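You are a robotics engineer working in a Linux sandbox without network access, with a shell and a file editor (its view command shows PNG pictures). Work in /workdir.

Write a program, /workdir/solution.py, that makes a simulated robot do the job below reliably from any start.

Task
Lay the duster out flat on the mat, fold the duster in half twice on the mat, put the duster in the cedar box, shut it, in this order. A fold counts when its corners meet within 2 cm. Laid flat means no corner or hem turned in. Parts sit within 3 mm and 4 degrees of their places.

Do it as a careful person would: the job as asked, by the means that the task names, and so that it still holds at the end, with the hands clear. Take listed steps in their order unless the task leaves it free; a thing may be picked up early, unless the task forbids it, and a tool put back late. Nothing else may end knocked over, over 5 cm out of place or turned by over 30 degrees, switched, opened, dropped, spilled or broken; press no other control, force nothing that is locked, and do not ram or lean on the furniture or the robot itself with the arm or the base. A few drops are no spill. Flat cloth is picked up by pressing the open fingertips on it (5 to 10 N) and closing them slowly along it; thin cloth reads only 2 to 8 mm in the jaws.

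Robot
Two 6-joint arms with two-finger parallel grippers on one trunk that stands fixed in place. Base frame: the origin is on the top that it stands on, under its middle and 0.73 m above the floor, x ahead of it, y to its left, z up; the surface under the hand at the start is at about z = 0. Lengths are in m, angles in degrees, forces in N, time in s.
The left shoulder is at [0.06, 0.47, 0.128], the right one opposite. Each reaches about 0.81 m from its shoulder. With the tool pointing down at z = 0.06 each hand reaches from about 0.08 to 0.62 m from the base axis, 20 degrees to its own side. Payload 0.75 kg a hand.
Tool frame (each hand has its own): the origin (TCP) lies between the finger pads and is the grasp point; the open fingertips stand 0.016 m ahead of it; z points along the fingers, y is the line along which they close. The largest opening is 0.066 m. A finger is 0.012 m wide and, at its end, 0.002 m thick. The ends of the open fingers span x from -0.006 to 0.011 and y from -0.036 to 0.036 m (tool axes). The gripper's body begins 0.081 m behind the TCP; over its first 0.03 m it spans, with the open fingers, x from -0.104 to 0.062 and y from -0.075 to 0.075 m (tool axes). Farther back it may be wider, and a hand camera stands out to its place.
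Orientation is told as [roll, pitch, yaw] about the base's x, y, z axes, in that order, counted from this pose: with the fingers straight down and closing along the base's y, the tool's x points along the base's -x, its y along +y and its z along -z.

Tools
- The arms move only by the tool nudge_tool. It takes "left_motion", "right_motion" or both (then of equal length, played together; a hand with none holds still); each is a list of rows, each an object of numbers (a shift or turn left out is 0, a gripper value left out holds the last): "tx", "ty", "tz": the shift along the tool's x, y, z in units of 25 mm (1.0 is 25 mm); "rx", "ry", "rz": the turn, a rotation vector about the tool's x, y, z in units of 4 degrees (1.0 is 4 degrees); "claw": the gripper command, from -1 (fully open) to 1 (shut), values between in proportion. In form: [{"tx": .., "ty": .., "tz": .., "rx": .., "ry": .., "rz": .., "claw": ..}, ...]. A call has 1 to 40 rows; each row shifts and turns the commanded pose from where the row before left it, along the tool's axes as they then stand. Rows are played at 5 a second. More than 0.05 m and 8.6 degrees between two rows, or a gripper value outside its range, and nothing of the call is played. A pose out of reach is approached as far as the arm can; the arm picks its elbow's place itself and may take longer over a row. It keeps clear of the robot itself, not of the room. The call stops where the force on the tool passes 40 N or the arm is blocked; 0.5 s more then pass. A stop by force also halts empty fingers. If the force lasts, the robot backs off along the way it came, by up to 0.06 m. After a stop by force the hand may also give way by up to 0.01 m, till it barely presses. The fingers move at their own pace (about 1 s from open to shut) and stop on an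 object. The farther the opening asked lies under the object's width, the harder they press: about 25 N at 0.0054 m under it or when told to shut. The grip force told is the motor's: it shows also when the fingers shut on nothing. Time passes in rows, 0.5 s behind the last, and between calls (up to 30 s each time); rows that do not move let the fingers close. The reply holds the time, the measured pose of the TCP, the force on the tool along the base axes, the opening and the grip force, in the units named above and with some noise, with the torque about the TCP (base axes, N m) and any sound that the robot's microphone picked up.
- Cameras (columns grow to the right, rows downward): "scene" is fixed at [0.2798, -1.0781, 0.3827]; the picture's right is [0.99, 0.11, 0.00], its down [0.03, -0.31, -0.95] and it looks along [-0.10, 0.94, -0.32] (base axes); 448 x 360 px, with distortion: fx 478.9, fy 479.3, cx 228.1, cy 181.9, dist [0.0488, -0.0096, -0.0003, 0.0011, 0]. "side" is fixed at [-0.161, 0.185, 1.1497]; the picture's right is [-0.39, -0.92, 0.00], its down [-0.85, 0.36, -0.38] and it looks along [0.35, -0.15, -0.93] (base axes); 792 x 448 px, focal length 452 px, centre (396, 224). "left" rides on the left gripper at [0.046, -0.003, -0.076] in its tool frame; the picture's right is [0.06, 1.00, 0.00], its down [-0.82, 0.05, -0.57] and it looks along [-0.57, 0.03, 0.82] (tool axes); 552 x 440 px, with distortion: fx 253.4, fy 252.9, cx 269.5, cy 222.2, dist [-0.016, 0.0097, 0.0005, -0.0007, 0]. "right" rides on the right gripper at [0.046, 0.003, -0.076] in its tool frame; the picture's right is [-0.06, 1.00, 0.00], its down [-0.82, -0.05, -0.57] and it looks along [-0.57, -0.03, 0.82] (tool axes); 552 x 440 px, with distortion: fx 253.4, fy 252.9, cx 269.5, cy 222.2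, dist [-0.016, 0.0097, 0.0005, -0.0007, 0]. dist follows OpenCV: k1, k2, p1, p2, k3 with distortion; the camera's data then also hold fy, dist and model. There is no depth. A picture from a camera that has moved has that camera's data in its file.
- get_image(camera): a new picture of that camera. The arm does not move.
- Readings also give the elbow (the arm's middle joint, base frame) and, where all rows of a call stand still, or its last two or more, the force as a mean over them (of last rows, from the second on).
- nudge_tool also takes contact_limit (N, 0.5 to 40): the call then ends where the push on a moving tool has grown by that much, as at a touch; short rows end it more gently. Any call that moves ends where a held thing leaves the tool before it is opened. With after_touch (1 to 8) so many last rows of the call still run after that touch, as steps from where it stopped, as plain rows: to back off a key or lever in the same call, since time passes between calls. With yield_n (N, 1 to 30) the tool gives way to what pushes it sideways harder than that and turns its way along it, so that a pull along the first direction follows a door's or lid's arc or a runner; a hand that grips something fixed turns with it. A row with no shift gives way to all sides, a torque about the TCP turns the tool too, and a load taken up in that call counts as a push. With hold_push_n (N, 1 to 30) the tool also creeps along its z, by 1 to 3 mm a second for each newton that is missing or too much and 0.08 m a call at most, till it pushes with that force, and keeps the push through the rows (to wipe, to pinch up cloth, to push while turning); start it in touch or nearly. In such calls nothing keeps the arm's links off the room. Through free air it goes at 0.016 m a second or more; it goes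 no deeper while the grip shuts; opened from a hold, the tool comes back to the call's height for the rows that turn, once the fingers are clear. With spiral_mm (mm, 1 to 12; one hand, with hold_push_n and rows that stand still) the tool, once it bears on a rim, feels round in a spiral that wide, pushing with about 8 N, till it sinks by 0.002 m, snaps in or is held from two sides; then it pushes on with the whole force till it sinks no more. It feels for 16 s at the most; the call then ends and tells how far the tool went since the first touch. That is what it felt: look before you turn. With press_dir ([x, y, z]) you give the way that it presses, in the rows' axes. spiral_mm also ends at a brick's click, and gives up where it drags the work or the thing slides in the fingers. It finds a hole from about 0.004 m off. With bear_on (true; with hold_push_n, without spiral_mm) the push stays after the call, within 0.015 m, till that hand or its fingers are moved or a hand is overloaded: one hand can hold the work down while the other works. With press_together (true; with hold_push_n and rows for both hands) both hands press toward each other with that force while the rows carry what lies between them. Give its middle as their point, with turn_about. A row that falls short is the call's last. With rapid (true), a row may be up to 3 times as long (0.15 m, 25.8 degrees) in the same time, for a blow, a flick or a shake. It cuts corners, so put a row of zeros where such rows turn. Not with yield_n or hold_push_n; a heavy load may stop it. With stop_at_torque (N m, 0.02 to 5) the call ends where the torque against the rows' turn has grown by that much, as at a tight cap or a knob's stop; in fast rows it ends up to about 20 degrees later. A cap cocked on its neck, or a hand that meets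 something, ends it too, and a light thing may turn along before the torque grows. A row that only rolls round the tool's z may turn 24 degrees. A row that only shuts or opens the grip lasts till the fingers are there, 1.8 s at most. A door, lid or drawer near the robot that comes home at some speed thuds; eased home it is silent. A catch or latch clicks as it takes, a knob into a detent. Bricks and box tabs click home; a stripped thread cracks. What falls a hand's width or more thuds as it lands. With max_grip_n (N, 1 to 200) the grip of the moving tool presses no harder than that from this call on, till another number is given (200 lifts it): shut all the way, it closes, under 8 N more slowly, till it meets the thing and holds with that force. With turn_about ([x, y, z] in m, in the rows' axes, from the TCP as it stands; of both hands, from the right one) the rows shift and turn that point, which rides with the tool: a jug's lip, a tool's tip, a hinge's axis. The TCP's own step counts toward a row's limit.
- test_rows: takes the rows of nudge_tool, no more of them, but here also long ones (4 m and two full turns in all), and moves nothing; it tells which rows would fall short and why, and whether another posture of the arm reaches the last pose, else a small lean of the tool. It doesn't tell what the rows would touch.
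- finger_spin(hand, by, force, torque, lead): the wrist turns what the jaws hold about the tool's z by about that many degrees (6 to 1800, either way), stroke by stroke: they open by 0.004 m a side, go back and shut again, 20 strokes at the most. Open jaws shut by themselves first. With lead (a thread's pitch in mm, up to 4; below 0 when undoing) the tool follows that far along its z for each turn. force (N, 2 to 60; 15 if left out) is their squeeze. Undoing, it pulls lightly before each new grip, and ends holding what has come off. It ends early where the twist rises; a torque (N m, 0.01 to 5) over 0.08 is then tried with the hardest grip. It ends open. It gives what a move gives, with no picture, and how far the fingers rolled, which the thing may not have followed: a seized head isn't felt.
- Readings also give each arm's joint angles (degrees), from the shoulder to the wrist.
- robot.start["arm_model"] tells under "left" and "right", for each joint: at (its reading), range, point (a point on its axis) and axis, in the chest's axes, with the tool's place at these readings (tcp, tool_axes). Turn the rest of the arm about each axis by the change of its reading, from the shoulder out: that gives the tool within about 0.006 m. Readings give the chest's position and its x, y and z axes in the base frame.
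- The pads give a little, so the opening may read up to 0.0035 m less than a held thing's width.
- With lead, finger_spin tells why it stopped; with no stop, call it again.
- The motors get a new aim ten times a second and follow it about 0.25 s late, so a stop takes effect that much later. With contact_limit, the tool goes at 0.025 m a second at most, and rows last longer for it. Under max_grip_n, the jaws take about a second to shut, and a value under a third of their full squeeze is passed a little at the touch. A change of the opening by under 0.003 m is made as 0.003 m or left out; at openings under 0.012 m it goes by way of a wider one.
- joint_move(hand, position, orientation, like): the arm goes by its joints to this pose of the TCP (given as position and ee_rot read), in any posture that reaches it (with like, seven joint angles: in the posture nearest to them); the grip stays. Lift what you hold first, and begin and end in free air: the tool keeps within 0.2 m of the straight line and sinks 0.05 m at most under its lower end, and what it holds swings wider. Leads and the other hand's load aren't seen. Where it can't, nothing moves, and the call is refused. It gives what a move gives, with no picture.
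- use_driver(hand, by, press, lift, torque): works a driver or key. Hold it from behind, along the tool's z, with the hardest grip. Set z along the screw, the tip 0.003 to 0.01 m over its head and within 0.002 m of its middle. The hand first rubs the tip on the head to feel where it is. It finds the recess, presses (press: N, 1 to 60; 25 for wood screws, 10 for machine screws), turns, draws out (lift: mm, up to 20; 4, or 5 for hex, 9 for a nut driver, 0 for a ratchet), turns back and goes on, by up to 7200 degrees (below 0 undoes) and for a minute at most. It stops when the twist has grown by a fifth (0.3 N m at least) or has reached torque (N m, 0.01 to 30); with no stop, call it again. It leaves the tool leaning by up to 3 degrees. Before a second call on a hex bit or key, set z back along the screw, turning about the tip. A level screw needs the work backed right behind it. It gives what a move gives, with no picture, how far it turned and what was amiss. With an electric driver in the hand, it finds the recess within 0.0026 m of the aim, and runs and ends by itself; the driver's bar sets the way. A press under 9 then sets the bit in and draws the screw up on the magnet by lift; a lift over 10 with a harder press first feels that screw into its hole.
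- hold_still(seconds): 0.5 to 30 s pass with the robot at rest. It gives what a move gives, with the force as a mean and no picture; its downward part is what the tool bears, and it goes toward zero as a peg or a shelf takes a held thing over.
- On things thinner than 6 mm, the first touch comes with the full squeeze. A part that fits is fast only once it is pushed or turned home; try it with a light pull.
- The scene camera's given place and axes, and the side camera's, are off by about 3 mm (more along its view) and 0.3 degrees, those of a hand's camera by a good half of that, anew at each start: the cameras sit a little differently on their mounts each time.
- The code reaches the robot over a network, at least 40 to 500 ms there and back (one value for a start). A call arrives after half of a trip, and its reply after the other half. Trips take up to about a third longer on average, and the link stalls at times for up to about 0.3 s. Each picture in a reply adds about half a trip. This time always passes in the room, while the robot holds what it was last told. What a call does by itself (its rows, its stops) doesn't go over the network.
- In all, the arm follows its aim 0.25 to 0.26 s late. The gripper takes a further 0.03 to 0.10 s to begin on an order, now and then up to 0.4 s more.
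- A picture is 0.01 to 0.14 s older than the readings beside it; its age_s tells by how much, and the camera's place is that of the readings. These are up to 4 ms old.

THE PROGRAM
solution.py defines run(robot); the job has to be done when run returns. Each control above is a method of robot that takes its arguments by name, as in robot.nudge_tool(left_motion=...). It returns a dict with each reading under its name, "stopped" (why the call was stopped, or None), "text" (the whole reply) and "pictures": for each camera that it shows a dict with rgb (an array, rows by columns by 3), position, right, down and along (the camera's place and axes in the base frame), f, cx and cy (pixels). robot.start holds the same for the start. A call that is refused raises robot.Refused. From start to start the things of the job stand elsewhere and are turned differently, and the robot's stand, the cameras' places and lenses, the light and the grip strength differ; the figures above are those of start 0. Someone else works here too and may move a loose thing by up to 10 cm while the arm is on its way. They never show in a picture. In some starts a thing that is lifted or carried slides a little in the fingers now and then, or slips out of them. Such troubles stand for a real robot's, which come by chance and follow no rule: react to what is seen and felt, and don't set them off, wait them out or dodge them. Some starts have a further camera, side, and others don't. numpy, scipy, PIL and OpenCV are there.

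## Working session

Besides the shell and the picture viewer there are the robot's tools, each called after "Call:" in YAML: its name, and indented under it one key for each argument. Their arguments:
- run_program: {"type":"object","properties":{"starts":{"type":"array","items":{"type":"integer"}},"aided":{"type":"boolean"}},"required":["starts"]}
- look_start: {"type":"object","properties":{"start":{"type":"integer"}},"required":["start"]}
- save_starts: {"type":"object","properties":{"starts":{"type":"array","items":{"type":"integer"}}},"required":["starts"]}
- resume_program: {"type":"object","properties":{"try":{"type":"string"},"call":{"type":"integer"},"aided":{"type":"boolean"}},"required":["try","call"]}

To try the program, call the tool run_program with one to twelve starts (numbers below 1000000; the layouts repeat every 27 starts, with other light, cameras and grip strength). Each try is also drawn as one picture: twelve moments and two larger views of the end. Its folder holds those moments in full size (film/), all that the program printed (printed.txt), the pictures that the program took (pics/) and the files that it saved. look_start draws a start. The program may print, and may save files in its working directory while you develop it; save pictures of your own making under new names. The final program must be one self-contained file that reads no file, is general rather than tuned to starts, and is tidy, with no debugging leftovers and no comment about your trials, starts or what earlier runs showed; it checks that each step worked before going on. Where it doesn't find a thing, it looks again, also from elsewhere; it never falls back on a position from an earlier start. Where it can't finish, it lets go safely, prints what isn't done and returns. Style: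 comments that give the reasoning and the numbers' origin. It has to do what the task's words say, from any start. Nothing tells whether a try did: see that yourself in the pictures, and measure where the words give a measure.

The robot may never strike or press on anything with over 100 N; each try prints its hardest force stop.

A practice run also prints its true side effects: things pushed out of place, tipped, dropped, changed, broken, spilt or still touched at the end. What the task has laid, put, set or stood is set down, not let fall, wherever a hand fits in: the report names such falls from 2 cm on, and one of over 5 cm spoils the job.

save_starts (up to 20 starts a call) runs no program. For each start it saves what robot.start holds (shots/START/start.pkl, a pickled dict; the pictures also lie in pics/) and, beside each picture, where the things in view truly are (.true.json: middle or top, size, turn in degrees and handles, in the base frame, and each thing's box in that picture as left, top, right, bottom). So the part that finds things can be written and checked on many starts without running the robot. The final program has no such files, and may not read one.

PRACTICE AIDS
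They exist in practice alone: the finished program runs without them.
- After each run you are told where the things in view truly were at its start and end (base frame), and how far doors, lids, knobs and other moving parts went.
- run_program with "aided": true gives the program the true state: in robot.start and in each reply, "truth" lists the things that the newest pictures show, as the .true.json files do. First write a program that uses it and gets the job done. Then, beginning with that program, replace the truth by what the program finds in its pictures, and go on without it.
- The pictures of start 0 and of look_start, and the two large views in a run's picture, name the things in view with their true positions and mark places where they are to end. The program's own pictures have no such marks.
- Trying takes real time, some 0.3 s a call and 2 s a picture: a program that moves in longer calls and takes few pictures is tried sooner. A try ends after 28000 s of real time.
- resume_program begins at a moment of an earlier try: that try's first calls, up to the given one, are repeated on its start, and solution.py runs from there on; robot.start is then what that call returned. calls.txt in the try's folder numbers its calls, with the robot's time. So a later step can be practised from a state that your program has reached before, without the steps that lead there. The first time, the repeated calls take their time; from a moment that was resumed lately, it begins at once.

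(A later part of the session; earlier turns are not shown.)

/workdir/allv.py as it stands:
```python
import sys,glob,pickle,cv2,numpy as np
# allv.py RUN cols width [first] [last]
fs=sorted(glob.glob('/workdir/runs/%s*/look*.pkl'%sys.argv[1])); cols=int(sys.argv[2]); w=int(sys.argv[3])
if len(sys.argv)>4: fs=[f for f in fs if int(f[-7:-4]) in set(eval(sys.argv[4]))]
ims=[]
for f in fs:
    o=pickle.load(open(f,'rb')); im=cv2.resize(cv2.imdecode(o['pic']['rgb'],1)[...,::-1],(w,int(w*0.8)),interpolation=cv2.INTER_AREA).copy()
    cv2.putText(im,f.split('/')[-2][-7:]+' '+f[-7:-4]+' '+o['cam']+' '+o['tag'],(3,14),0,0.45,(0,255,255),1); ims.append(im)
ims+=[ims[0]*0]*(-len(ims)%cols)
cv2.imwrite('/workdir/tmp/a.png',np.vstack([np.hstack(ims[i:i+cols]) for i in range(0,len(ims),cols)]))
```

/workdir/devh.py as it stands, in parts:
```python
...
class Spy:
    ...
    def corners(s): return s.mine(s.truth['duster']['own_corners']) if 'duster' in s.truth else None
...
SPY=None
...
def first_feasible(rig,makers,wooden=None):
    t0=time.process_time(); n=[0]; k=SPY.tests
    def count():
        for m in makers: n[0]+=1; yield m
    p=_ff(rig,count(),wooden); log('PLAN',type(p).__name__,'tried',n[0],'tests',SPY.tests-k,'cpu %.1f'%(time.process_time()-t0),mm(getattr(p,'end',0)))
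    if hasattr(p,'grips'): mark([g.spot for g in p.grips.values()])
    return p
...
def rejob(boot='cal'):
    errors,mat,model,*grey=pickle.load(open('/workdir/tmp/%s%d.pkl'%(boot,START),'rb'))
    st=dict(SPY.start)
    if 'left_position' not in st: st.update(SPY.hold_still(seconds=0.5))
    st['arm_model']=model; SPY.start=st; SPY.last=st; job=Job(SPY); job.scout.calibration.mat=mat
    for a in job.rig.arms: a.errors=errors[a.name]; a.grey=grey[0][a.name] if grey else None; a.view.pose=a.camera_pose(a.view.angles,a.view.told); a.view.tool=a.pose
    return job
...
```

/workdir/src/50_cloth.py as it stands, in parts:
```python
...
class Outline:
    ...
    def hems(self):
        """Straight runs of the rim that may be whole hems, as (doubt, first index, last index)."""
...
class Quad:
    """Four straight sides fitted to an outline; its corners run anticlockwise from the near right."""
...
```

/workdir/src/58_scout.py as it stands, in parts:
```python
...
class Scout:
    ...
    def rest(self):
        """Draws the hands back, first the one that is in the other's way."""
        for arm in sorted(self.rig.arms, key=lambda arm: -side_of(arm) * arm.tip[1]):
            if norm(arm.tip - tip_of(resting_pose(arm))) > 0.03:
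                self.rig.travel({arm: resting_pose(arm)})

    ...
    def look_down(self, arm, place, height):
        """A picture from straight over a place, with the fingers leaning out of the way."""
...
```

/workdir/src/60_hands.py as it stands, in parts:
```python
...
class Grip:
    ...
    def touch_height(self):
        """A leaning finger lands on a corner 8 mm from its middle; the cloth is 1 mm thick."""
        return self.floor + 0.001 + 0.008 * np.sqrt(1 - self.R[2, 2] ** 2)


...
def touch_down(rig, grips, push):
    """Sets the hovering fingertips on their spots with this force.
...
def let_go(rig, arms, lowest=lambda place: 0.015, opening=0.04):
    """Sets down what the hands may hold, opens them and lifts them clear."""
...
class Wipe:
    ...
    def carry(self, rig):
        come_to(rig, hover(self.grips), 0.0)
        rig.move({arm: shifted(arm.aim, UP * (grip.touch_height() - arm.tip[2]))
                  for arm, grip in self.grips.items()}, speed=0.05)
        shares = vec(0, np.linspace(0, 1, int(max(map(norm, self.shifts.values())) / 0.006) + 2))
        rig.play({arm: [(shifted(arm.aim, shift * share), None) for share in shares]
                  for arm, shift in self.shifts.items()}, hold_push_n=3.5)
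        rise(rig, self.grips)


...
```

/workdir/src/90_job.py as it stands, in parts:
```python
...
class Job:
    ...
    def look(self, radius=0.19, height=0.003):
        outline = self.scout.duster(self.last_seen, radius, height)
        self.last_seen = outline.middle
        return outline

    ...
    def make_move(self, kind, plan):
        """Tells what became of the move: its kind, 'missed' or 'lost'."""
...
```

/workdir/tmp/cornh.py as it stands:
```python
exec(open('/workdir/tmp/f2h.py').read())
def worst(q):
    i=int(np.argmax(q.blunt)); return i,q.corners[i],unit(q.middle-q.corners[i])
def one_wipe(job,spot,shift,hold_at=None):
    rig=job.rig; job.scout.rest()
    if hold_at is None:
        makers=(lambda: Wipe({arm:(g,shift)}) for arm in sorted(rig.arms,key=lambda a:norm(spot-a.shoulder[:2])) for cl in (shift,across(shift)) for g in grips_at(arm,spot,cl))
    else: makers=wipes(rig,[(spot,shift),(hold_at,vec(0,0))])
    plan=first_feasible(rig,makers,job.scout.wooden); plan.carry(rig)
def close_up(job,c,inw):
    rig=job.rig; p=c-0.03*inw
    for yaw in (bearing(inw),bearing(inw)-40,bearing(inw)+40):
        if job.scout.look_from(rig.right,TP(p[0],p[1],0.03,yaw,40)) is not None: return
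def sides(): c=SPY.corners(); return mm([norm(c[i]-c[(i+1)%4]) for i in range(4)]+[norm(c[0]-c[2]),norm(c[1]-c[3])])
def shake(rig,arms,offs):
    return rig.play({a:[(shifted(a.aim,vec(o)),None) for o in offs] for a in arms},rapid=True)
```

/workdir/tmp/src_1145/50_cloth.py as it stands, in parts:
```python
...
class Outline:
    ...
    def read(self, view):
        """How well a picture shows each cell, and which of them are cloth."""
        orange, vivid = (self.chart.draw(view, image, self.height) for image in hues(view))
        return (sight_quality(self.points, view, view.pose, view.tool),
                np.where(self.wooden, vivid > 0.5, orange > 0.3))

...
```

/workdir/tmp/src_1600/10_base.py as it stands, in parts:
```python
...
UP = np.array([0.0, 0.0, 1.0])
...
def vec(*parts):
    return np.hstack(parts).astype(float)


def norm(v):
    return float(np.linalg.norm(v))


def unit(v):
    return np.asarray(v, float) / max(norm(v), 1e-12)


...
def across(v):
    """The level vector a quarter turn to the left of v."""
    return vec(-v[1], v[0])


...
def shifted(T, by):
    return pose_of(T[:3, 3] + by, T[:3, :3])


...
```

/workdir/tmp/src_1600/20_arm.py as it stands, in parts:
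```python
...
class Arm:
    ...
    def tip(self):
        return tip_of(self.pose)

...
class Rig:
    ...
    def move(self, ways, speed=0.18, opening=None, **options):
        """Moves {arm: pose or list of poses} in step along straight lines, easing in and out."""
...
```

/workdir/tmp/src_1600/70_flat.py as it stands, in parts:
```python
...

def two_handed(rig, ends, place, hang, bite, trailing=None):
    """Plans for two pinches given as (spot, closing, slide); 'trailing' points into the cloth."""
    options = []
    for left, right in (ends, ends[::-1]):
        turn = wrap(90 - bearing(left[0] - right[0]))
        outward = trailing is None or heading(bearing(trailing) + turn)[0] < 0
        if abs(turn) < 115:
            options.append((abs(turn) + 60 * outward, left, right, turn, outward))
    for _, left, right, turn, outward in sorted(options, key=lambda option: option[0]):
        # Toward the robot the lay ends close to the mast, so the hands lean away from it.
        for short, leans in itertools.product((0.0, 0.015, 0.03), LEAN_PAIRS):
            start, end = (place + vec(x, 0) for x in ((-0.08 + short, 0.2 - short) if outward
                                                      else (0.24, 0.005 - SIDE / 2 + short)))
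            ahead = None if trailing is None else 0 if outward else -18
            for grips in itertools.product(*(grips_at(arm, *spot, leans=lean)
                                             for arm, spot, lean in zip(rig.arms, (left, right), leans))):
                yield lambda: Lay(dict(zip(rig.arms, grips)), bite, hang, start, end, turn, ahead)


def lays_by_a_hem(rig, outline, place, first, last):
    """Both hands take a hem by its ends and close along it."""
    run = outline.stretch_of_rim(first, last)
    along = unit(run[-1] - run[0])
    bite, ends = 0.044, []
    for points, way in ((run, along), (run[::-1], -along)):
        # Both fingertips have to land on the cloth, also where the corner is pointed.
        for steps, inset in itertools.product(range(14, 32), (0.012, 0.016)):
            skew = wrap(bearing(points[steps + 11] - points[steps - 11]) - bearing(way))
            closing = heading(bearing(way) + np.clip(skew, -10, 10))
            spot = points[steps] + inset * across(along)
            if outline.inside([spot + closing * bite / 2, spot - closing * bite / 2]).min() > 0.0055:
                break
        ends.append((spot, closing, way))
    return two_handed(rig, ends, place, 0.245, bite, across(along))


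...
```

View /workdir/tmp/a.png

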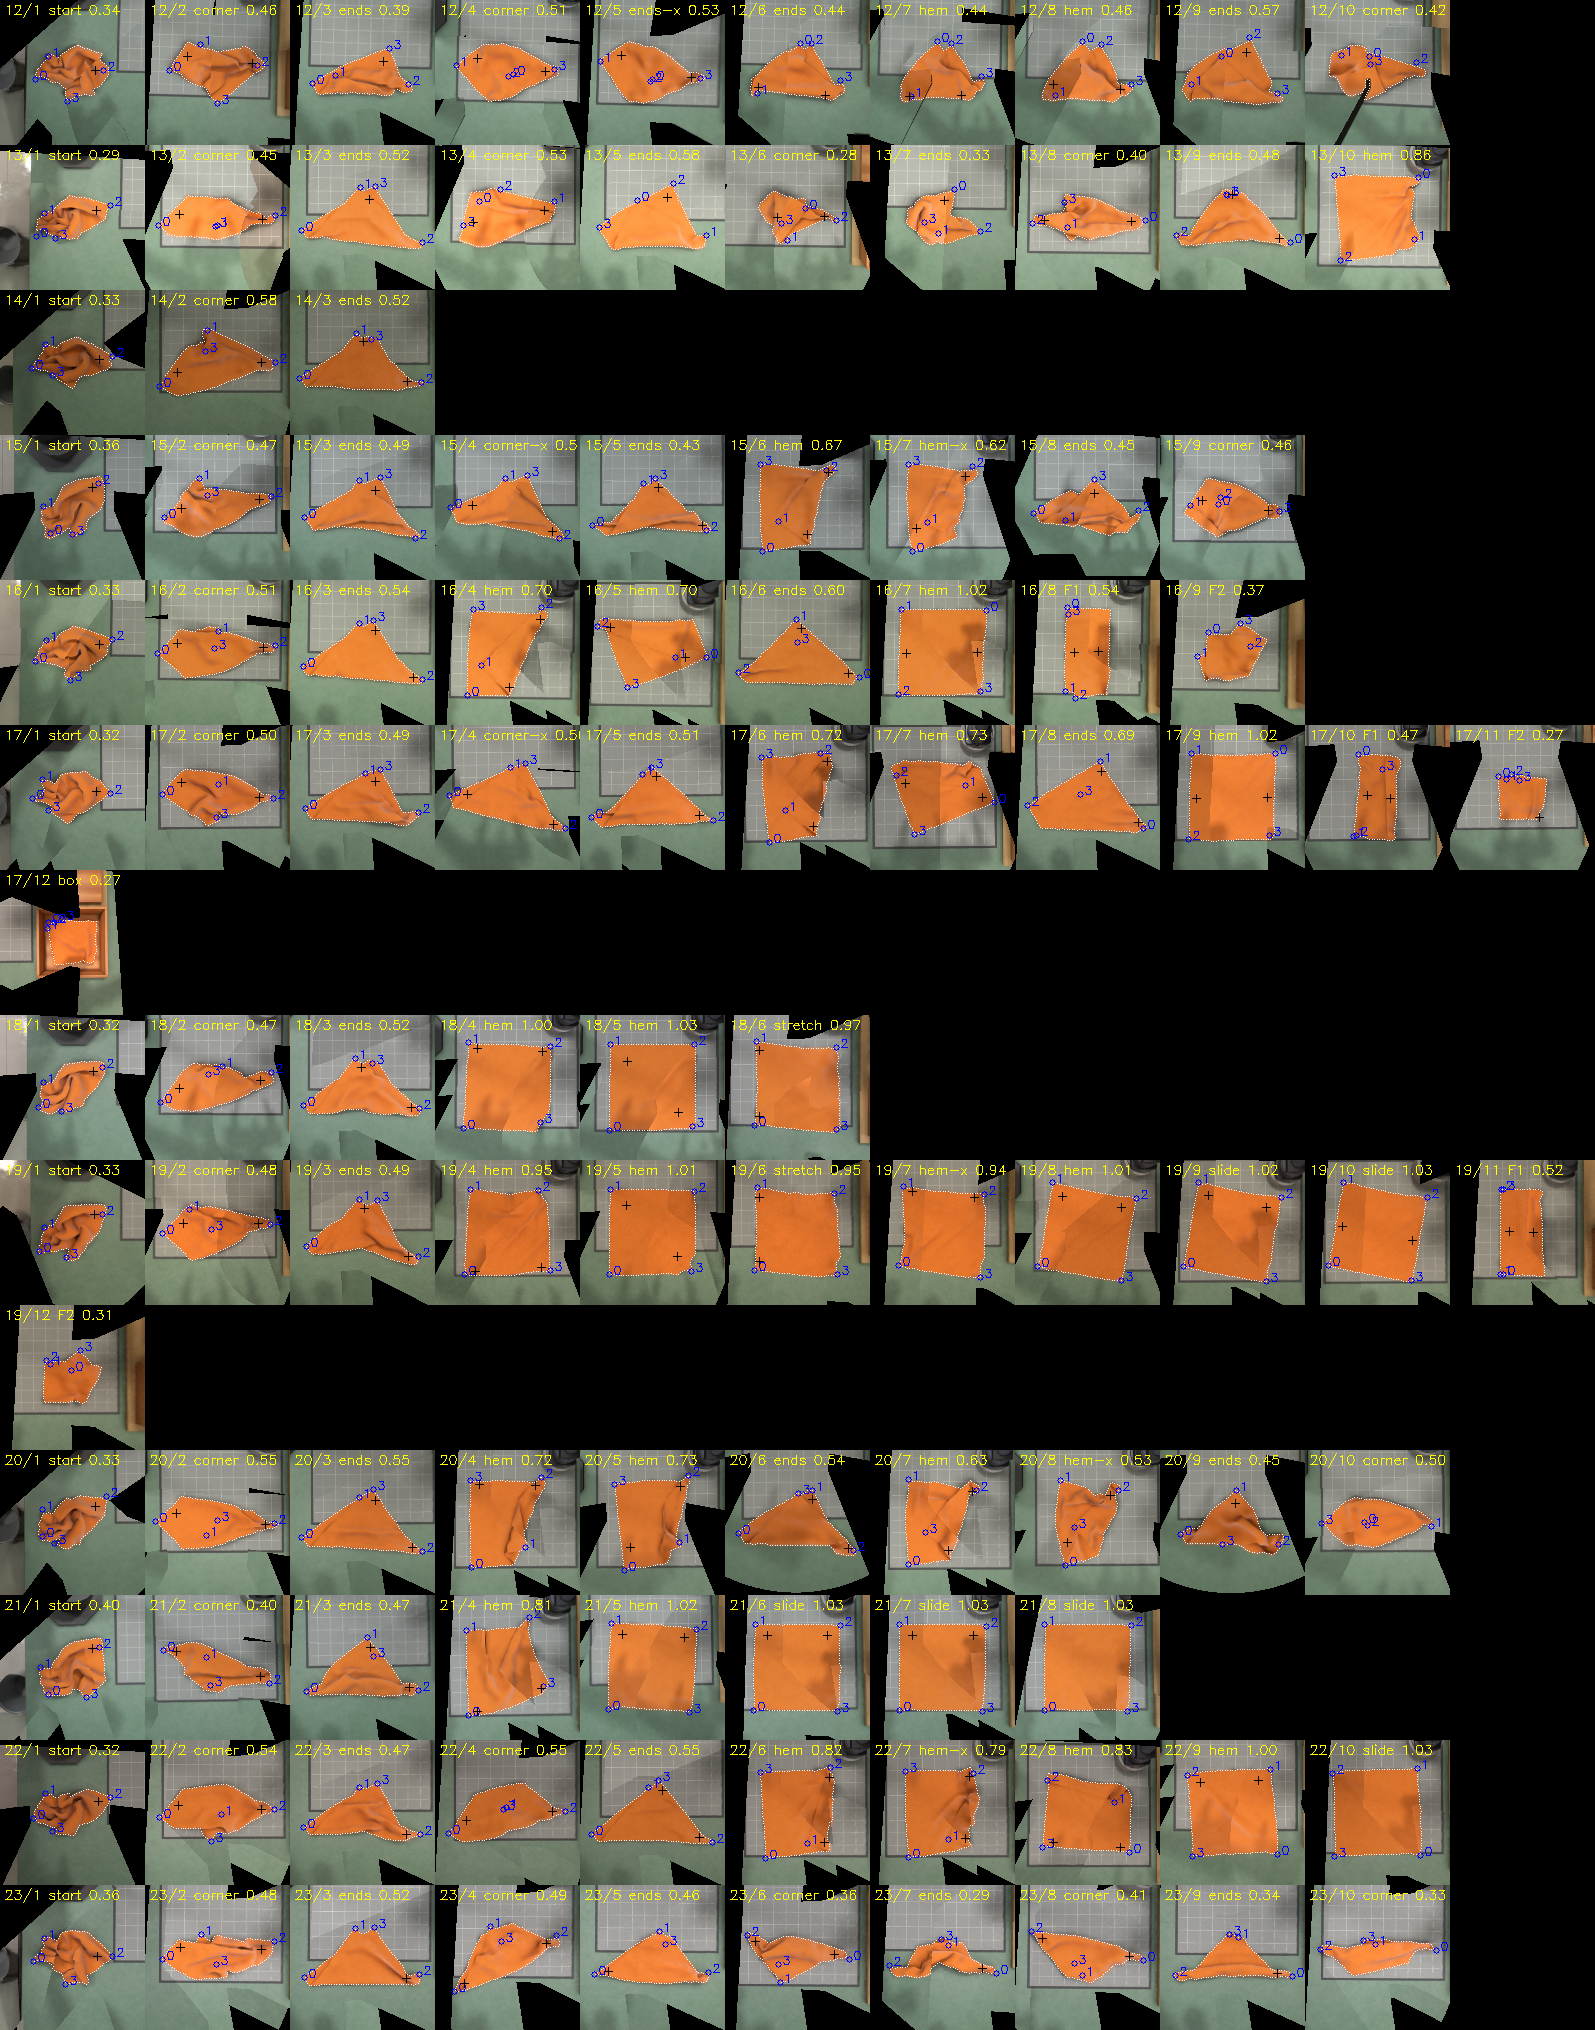

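```bash
cd /workdir && python3 - <<'E'
p='src/70_flat.py'; s=open(p).read()
s=s.replace('''def two_handed(rig, ends, place, hang, bite, trailing=None):
    """Plans for two pinches given as (spot, closing, slide); 'trailing' points into the cloth."""''','''def two_handed(rig, ends, place, hang, bite, trailing=None):
    """Plans for two pinches given as (spot, closing, slide); the cloth is laid toward 'trailing' of them."""''')
s=s.replace("def lays_by_a_hem(rig, outline, place, first, last):","def lays_by_a_hem(rig, outline, place, first, last, flip=False):")
s=s.replace("return two_handed(rig, ends, place, 0.245, bite, across(along))","return two_handed(rig, ends, place, 0.245, bite, across(-along if flip else along))")
open(p,'w').write(s)
p='src/60_hands.py'; s=open(p).read()
s=s.replace('''        rig.move({arm: shifted(arm.aim, UP * (grip.touch_height() - arm.tip[2]))
                  for arm, grip in self.grips.items()}, speed=0.05)
        shares''','''        touch_down(rig, self.grips, 3.5)
        shares''')
open(p,'w').write(s)
E
cat > exp.py <<'E'
exec(open('/workdir/tmp/cornh.py').read())
def main():
    job=rejob(); rig=job.rig; SPY.kind='x'
    job.last_seen=vec(0.21,-0.14); q=Quad(job.look()); o=q.outline; job.scout.rest()
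    hs=[h for h in o.hems() if h[0]<2]; hs.sort(key=lambda h:o.rim[h[1]][0]+o.rim[h[2]][0]); _,a,b=hs[0]
    plan=first_feasible(rig,lays_by_a_hem(rig,o,job.place,a,b,True),job.scout.wooden)
    job.make_move('hem',plan); job.let_go(); q=Quad(job.look())
    c=SPY.corners()[3,:2]; i=np.linalg.norm(q.corners-c,axis=1).argmin(); c=q.corners[i]; inw=unit(q.middle-c)
    job.scout.look_down(rig.right,c+0.04*inw,0.08)
    one_wipe(job,c+0.07*inw,-0.075*inw,c+0.26*inw); q=Quad(job.look())
    job.scout.look_down(rig.right,c+0.04*inw,0.08)
E
python3 build.py 99 devh.py exp.py
```

```text
(no output)
```

Call:
resume_program:
  try: "060_start34"
  call: 205
  aided: true

```text
start 34: the program ran to its end; ended at 503 s after 58 calls; force stops 0; side effects: none; picture: runs/078_start34/film.png
truly, at the start (base frame, m): duster middle [0.351, -0.476, 0.016], its own corners [[0.375, -0.588, 0.01], [0.303, -0.555, 0.001], [0.333, -0.337, 0.002], [0.419, -0.521, 0.001]], 33% lying open; mat top [0.158, -0.131, 0.0], turned 90.0 degrees; duster box top [0.288, 0.204, 0.017], turned -180.0 degrees; cedar lid middle [0.063, 0.204, 0.027], turned -90.0 degrees; cedar box middle [0.288, 0.204, 0.035], turned -90.0 degrees; cedar box job board middle [0.183, 0.204, 0.006], turned -90.0 degrees
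truly, at the end (base frame, m): duster middle [0.325, -0.138, 0.003], its own corners [[0.437, -0.283, 0.01], [0.412, -0.077, 0.013], [0.198, -0.007, 0.001], [0.184, -0.255, 0.014]], 89% lying open; mat top [0.158, -0.131, 0.0], turned 90.0 degrees; duster box top [0.288, 0.204, 0.017], turned -180.0 degrees; cedar lid middle [0.063, 0.204, 0.027], turned -90.0 degrees; cedar box middle [0.288, 0.204, 0.035], turned -90.0 degrees; cedar box job board middle [0.183, 0.204, 0.006], turned -90.0 degrees
```

```bash
cd /workdir; cat runs/078_start34/log.txt | cut -c1-260 | grep -v "^ #.* look" | tail -42; python3 allv.py 078_start34 3 530 "range(5,20)"
```

```text
 #22 t441.4 r 6 [0.3888, -0.2297, 0.0505] [3.3, 1.6, -2.4] F [-8.9, -3.9, 0.1] w 0.0028 5.1 {'rapid': True}  
 #23 t443.1 l 4 [0.4119, -0.0525, 0.0335] [-10.2, -8.0, 1.7] F [-10.9, 16.3, 0.4] w 0.0031 3.4   
 #23 t443.1 r 4 [0.4144, -0.2301, 0.0282] [3.2, 1.6, -2.6] F [-9.4, -4.3, 1.6] w 0.0028 5.1   
ACT x True [31, 28] t443 #23
 #24 t444.9 l 4 [0.4148, -0.0541, 0.0259] [-10.8, -8.4, 1.9] F [1.9, -4.6, 4.7] w 0.0031 3.4   
 #24 t444.9 r 4 [0.4176, -0.2299, 0.0216] [3.4, 1.3, -2.7] F [-4.8, -2.1, 2.7] w 0.0028 4.9   
 #25 t447.6 l 9 [0.4086, -0.0436, 0.0236] [-11.9, -8.5, 0.9] F [12.7, -21.8, 7.5] w 0.0422 0.1 {'hold_push_n': 3.5}  
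 #25 t447.6 r 9 [0.4176, -0.2369, 0.0203] [4.5, 0.6, -1.9] F [7.5, 9.7, 9.3] w 0.0431 0.0 {'hold_push_n': 3.5}  
 #26 t449.8 l 6 [0.417, -0.0323, 0.1194] [-10.4, -8.0, 2.4] F [5.6, -8.0, 3.1] w 0.0437 0.0   
 #26 t449.8 r 6 [0.4173, -0.251, 0.1105] [3.2, 2.5, -2.3] F [0.6, 0.6, -6.7] w 0.0443 0.1   
 #27 t451.1 r 2 [0.4174, -0.2509, 0.111] [3.3, 2.5, -2.3] F [1.56, 0.69, -6.66] w 0.0443 0.0   
 #30 t455.2 l 10 [0.2746, 0.2771, 0.2179] [1.9, 0.6, -47.3] F [7.4, -7.2, 1.8] w 0.0657 0.1   
 #30 t455.2 r 10 [0.1036, -0.1645, 0.3048] [-1.7, 12.3, -2.9] F [1.2, 1.4, -5.1] w 0.066 0.1   
 #33 t459.1 r 7 [0.2458, -0.0105, 0.238] [-0.9, 12.2, -2.3] F [-10.2, -19.5, -9.8] w 0.066 0.0   
QUAD 2 x t459 #34 open 0.98 mid [336, -123] sides [269, 268, 262, 278] diag [376, 385] blunt [25, 2, 46, 3] tip [160, 106, 170, 98] stray 34 true sides [209, 223, 260, 256] diag [390, 262] open 0.93 top 0.024 z[24, 9, 7, 1]
 #36 t464.0 r 14 [0.2279, -0.2203, 0.0865] [1.9, 25.7, 86.6] F [4.7, 11.5, -3.2] w 0.066 0.0   
 #38 t467.1 r 8 [0.2705, -0.2754, 0.2072] [1.9, 1.6, 47.0] F [-0.4, 0.5, -6.0] w 0.066 0.1   
PLAN Wipe tried 2 tests 1 cpu 0.3 0
 #40 t473.0 l 21 [0.3851, -0.0662, 0.0466] [0.2, -31.6, 1.7] F [0.9, -3.9, 3.6] w 0.0 17.0   
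 #40 t473.0 r 21 [0.2515, -0.213, 0.0447] [-0.6, -1.5, 175.4] F [-0.4, 0.4, 4.4] w 0.0 16.6   
 #41 t474.3 l 2 [0.3806, -0.0716, 0.0427] [0.4, -31.4, 1.6] F [-8.7, 23.4, -0.2] w 0.0 16.6   
 #41 t474.3 r 2 [0.2433, -0.2057, 0.0429] [-0.5, -1.5, 176.5] F [-4.4, -7.6, 0.7] w 0.0 16.4   
 #42 t476.4 l 6 [0.3807, -0.0735, 0.0303] [0.2, -31.3, 1.5] F [3.94, -9.51, 2.35] w 0.0 16.7   
 #42 t476.4 r 6 [0.2458, -0.2017, 0.0345] [-1.0, -1.4, 176.5] F [-0.36, 0.55, 4.45] w 0.0 16.5   
 #43 t478.3 l 5 [0.3799, -0.0751, 0.0285] [-0.3, -31.5, 1.8] F [-1.41, 4.21, 3.08] w 0.0 16.5   
 #43 t478.3 r 5 [0.2474, -0.2002, 0.0189] [-1.1, -1.3, 176.5] F [0.57, 1.99, 4.57] w 0.0 16.7   
 #44 t480.0 l 4 [0.3798, -0.0744, 0.0238] [0.1, -31.3, 1.6] F [-5.09, 13.84, 1.82] w 0.0 16.9   
 #44 t480.0 r 4 [0.2475, -0.2003, 0.018] [-1.1, -1.3, 176.5] F [0.34, 1.74, 5.17] w 0.0 16.6   
 #45 t481.6 l 4 [0.3799, -0.0746, 0.0237] [0.1, -31.4, 1.6] F [-1.06, 3.32, 2.83] w 0.0 16.6   
 #45 t481.6 r 4 [0.2476, -0.2001, 0.0177] [-1.3, -1.2, 176.5] F [0.83, 1.56, 10.41] w 0.0 16.3   
 #46 t483.4 l 4 [0.3804, -0.0754, 0.0237] [-0.1, -31.6, 1.6] F [3.28, -8.93, 4.63] w 0.0 16.5   
 #47 t487.3 l 15 [0.3715, -0.0866, 0.0234] [-1.3, -32.0, 0.6] F [-9.3, 17.4, 7.9] w 0.0 16.8 {'hold_push_n': 3.5}  
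 #47 t487.3 r 15 [0.2009, -0.2435, 0.0179] [-2.7, -0.3, 176.0] F [10.6, 10.7, 8.0] w 0.0 16.5 {'hold_push_n': 3.5}  
 #48 t489.5 l 6 [0.3881, -0.073, 0.1073] [-1.7, -32.6, 2.9] F [-2.6, 10.1, -4.1] w 0.0 16.4   
 #48 t489.5 r 6 [0.1886, -0.2503, 0.1139] [-0.1, -2.3, 176.9] F [0.4, 0.5, -5.7] w 0.0 16.3   
ACT x t490 #48
 #51 t494.5 l 14 [0.2789, 0.2757, 0.2129] [1.9, 0.9, -47.0] F [8.5, -8.1, 3.8] w 0.066 0.0   
 #51 t494.5 r 14 [0.3282, -0.2541, 0.306] [2.7, -9.7, 88.8] F [-8.3, -5.4, -8.5] w 0.066 0.1   
 #54 t498.2 r 7 [0.4165, -0.0752, 0.2281] [3.2, -9.4, 88.9] F [-15.0, -15.0, -9.7] w 0.066 0.1   
QUAD 3 x t498 #55 open 0.91 mid [326, -139] sides [255, 270, 270, 251] diag [388, 351] blunt [2, 2, 59, 2] tip [106, 105, 164, 126] stray 39 true sides [208, 225, 248, 255] diag [365, 289] open 0.89 top 0.026 z[14, 10, 13, 1]
 #57 t501.8 r 8 [0.2187, -0.2153, 0.0818] [3.0, 26.3, 88.7] F [5.0, 10.5, -1.4] w 0.066 0.1   
END t502 #58
```

View /workdir/tmp/a.png

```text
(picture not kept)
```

```bash
cd /workdir; for d in runs/060_start*; do grep -v " look \| test " $d/log.txt | grep -B7 -A2 "STOP stopped.*force" | cut -c1-210 | sed "s/^/${d: -2} /" | head -22; done | head -90
```

```text
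25  #157 t298.8 r 4 [0.2673, -0.3398, 0.0168] [0.9, -2.7, 77.9] F [1.61, 0.76, 12.44] w 0.0499 0.1   
25  #158 t300.3 l 4 [0.297, -0.0594, 0.0193] [1.8, -1.2, -97.2] F [-0.9, 1.29, 3.33] w 0.0499 0.1   
25  #159 t301.8 l 4 [0.297, -0.0594, 0.0189] [1.8, -1.2, -97.2] F [-1.24, 2.23, 3.86] w 0.0499 0.2   
25  #160 t303.3 l 4 [0.2972, -0.0597, 0.0183] [1.9, -1.3, -97.2] F [-0.76, 1.24, 4.86] w 0.0499 0.1   
25  #161 t304.8 l 4 [0.2974, -0.06, 0.0181] [2.0, -1.4, -97.2] F [3.8, -8.85, 8.85] w 0.0499 0.3   
25  #162 t308.9 l 13 [0.2987, -0.0601, 0.0183] [1.8, -1.6, -97.4] F [0.0, -0.14, 6.95] w 0.0223 0.1  STOP stopped in row 6 (right hand): the held thing left the tool; the commanded pose is now the measured one 
25  #162 t308.9 r 13 [0.263, -0.339, 0.0167] [1.4, -2.5, 77.8] F [-3.46, -1.39, 16.63] w 0.0229 0.0  STOP stopped in row 6 (right hand): the held thing left the tool; the commanded pose is now the measured one 
25  #163 t310.6 l 7 [0.2993, -0.0594, 0.0185] [2.1, -1.6, -97.3] F [3.59, -7.27, 7.68] w 0.0034 11.0  STOP stopped in row 4 (right hand): the force on the tool passed its limit at 40 N (the readings are from after
25  #163 t310.6 r 7 [0.2633, -0.3384, 0.0168] [1.1, -2.4, 78.4] F [-8.53, -2.79, 23.35] w 0.0031 9.9  STOP stopped in row 4 (right hand): the force on the tool passed its limit at 40 N (the readings are from after
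25  #164 t311.9 l 3 [0.2994, -0.0598, 0.0186] [2.1, -1.6, -97.3] F [-6.87, 15.15, 2.91] w 0.0028 31.2   
25  #164 t311.9 r 3 [0.2637, -0.3385, 0.0166] [1.2, -2.6, 78.1] F [-8.62, -2.19, 21.91] w 0.0025 30.9   
31  #162 t314.9 l 5 [0.3405, -0.1054, 0.0223] [-1.7, -28.7, -100.1] F [1.53, -1.62, 4.28] w 0.0506 0.1   
31  #162 t314.9 r 5 [0.2632, -0.3503, 0.0164] [-0.1, -0.1, 82.1] F [0.82, 0.17, 6.62] w 0.0499 0.0   
31  #163 t316.4 l 4 [0.3403, -0.1053, 0.0201] [-1.8, -28.7, -100.0] F [-1.88, 3.61, 4.5] w 0.0506 0.1   
31  #163 t316.4 r 4 [0.2634, -0.3503, 0.0163] [-0.2, -0.1, 82.1] F [-4.65, -3.01, 18.11] w 0.0496 0.0   
31  #164 t317.9 l 4 [0.3408, -0.107, 0.0198] [-2.1, -29.5, -99.3] F [5.83, -8.21, 7.12] w 0.0498 0.3   
31  #165 t319.4 l 4 [0.3408, -0.107, 0.0199] [-2.1, -29.5, -99.3] F [4.13, -4.86, 7.23] w 0.0498 0.6   
31  #166 t320.9 l 4 [0.3408, -0.1071, 0.0198] [-2.0, -29.6, -99.3] F [9.56, -13.07, 9.23] w 0.0498 0.1   
31  #167 t322.6 l 12 [0.3372, -0.1085, 0.0201] [-2.2, -29.6, -99.4] F [3.46, -5.36, 6.92] w 0.0331 0.8  STOP stopped in row 3 (right hand): the force on the tool passed its limit at 40 N (the readings are from aft
31  #167 t322.6 r 12 [0.2637, -0.3507, 0.0164] [-0.2, 0.0, 81.9] F [-5.93, -4.4, 19.24] w 0.0403 0.2  STOP stopped in row 3 (right hand): the force on the tool passed its limit at 40 N (the readings are from after
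31  #168 t325.5 l 11 [0.3365, -0.1096, 0.0202] [-1.7, -29.4, -100.0] F [-4.78, 6.8, 6.04] w 0.0042 0.6  STOP stopped in row 8 (right hand): the force on the tool passed its limit at 40 N (the readings are from aft
31  #168 t325.5 r 11 [0.2636, -0.3493, 0.0163] [-0.1, 0.1, 82.1] F [-10.2, -7.46, 25.88] w 0.0059 0.0  STOP stopped in row 8 (right hand): the force on the tool passed its limit at 40 N (the readings are from afte
31  #169 t327.2 l 4 [0.3367, -0.11, 0.02] [-1.4, -29.6, -100.4] F [3.4, -5.61, 7.38] w 0.0022 30.1   
31  #169 t327.2 r 4 [0.2641, -0.3496, 0.0162] [-0.2, 0.1, 82.1] F [-5.49, -3.95, 25.52] w 0.0022 29.9   
34  #71 t126.0 l 4 [0.288, -0.0865, 0.0265] [1.4, -9.8, -83.7] F [-1.21, 2.57, 3.07] w 0.0499 0.1   
34  #72 t127.7 l 4 [0.2883, -0.087, 0.026] [1.4, -9.9, -83.7] F [0.69, -2.07, 4.14] w 0.0499 0.1   
34  #73 t132.1 l 12 [0.2874, -0.0853, 0.0226] [1.1, -9.3, -83.7] F [-2.63, 6.03, 1.94] w 0.0099 0.1  STOP stopped in row 8 (right hand): the held thing left the tool; the commanded pose is now the measured one 
34  #73 t132.1 r 12 [0.2805, -0.3543, 0.0164] [0.0, -1.5, 91.9] F [-1.77, -1.4, 15.85] w 0.009 0.1  STOP stopped in row 8 (right hand): the held thing left the tool; the commanded pose is now the measured one 
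34  #74 t134.0 l 4 [0.2856, -0.0866, 0.022] [0.6, -9.7, -83.5] F [8.71, -21.31, -0.88] w 0.0 16.3   
34  #74 t134.0 r 4 [0.279, -0.3543, 0.0162] [0.5, -1.7, 92.0] F [-7.03, -5.16, 21.38] w 0.0028 21.2   
34 ACT ends missed [0, 28] t134 #74
34  #75 t135.3 l 4 [0.2854, -0.0865, 0.0204] [0.5, -9.8, -83.5] F [8.52, -21.1, -0.67] w 0.04 0.1  STOP stopped in row 1 (right hand): the force on the tool passed its limit at 59 N (the readings are from after th
34  #75 t135.3 r 4 [0.2704, -0.3547, 0.0166] [2.1, -0.9, 92.1] F [-10.66, -6.2, 25.61] w 0.0198 0.0  STOP stopped in row 1 (right hand): the force on the tool passed its limit at 59 N (the readings are from after 
34  #76 t137.4 l 6 [0.2858, -0.086, 0.1316] [0.6, -10.0, -83.2] F [-9.8, 21.7, -5.2] w 0.04 0.0   
34  #76 t137.4 r 6 [0.2693, -0.354, 0.1208] [3.1, -1.0, 92.7] F [0.0, 1.3, -7.3] w 0.0133 0.1   
```

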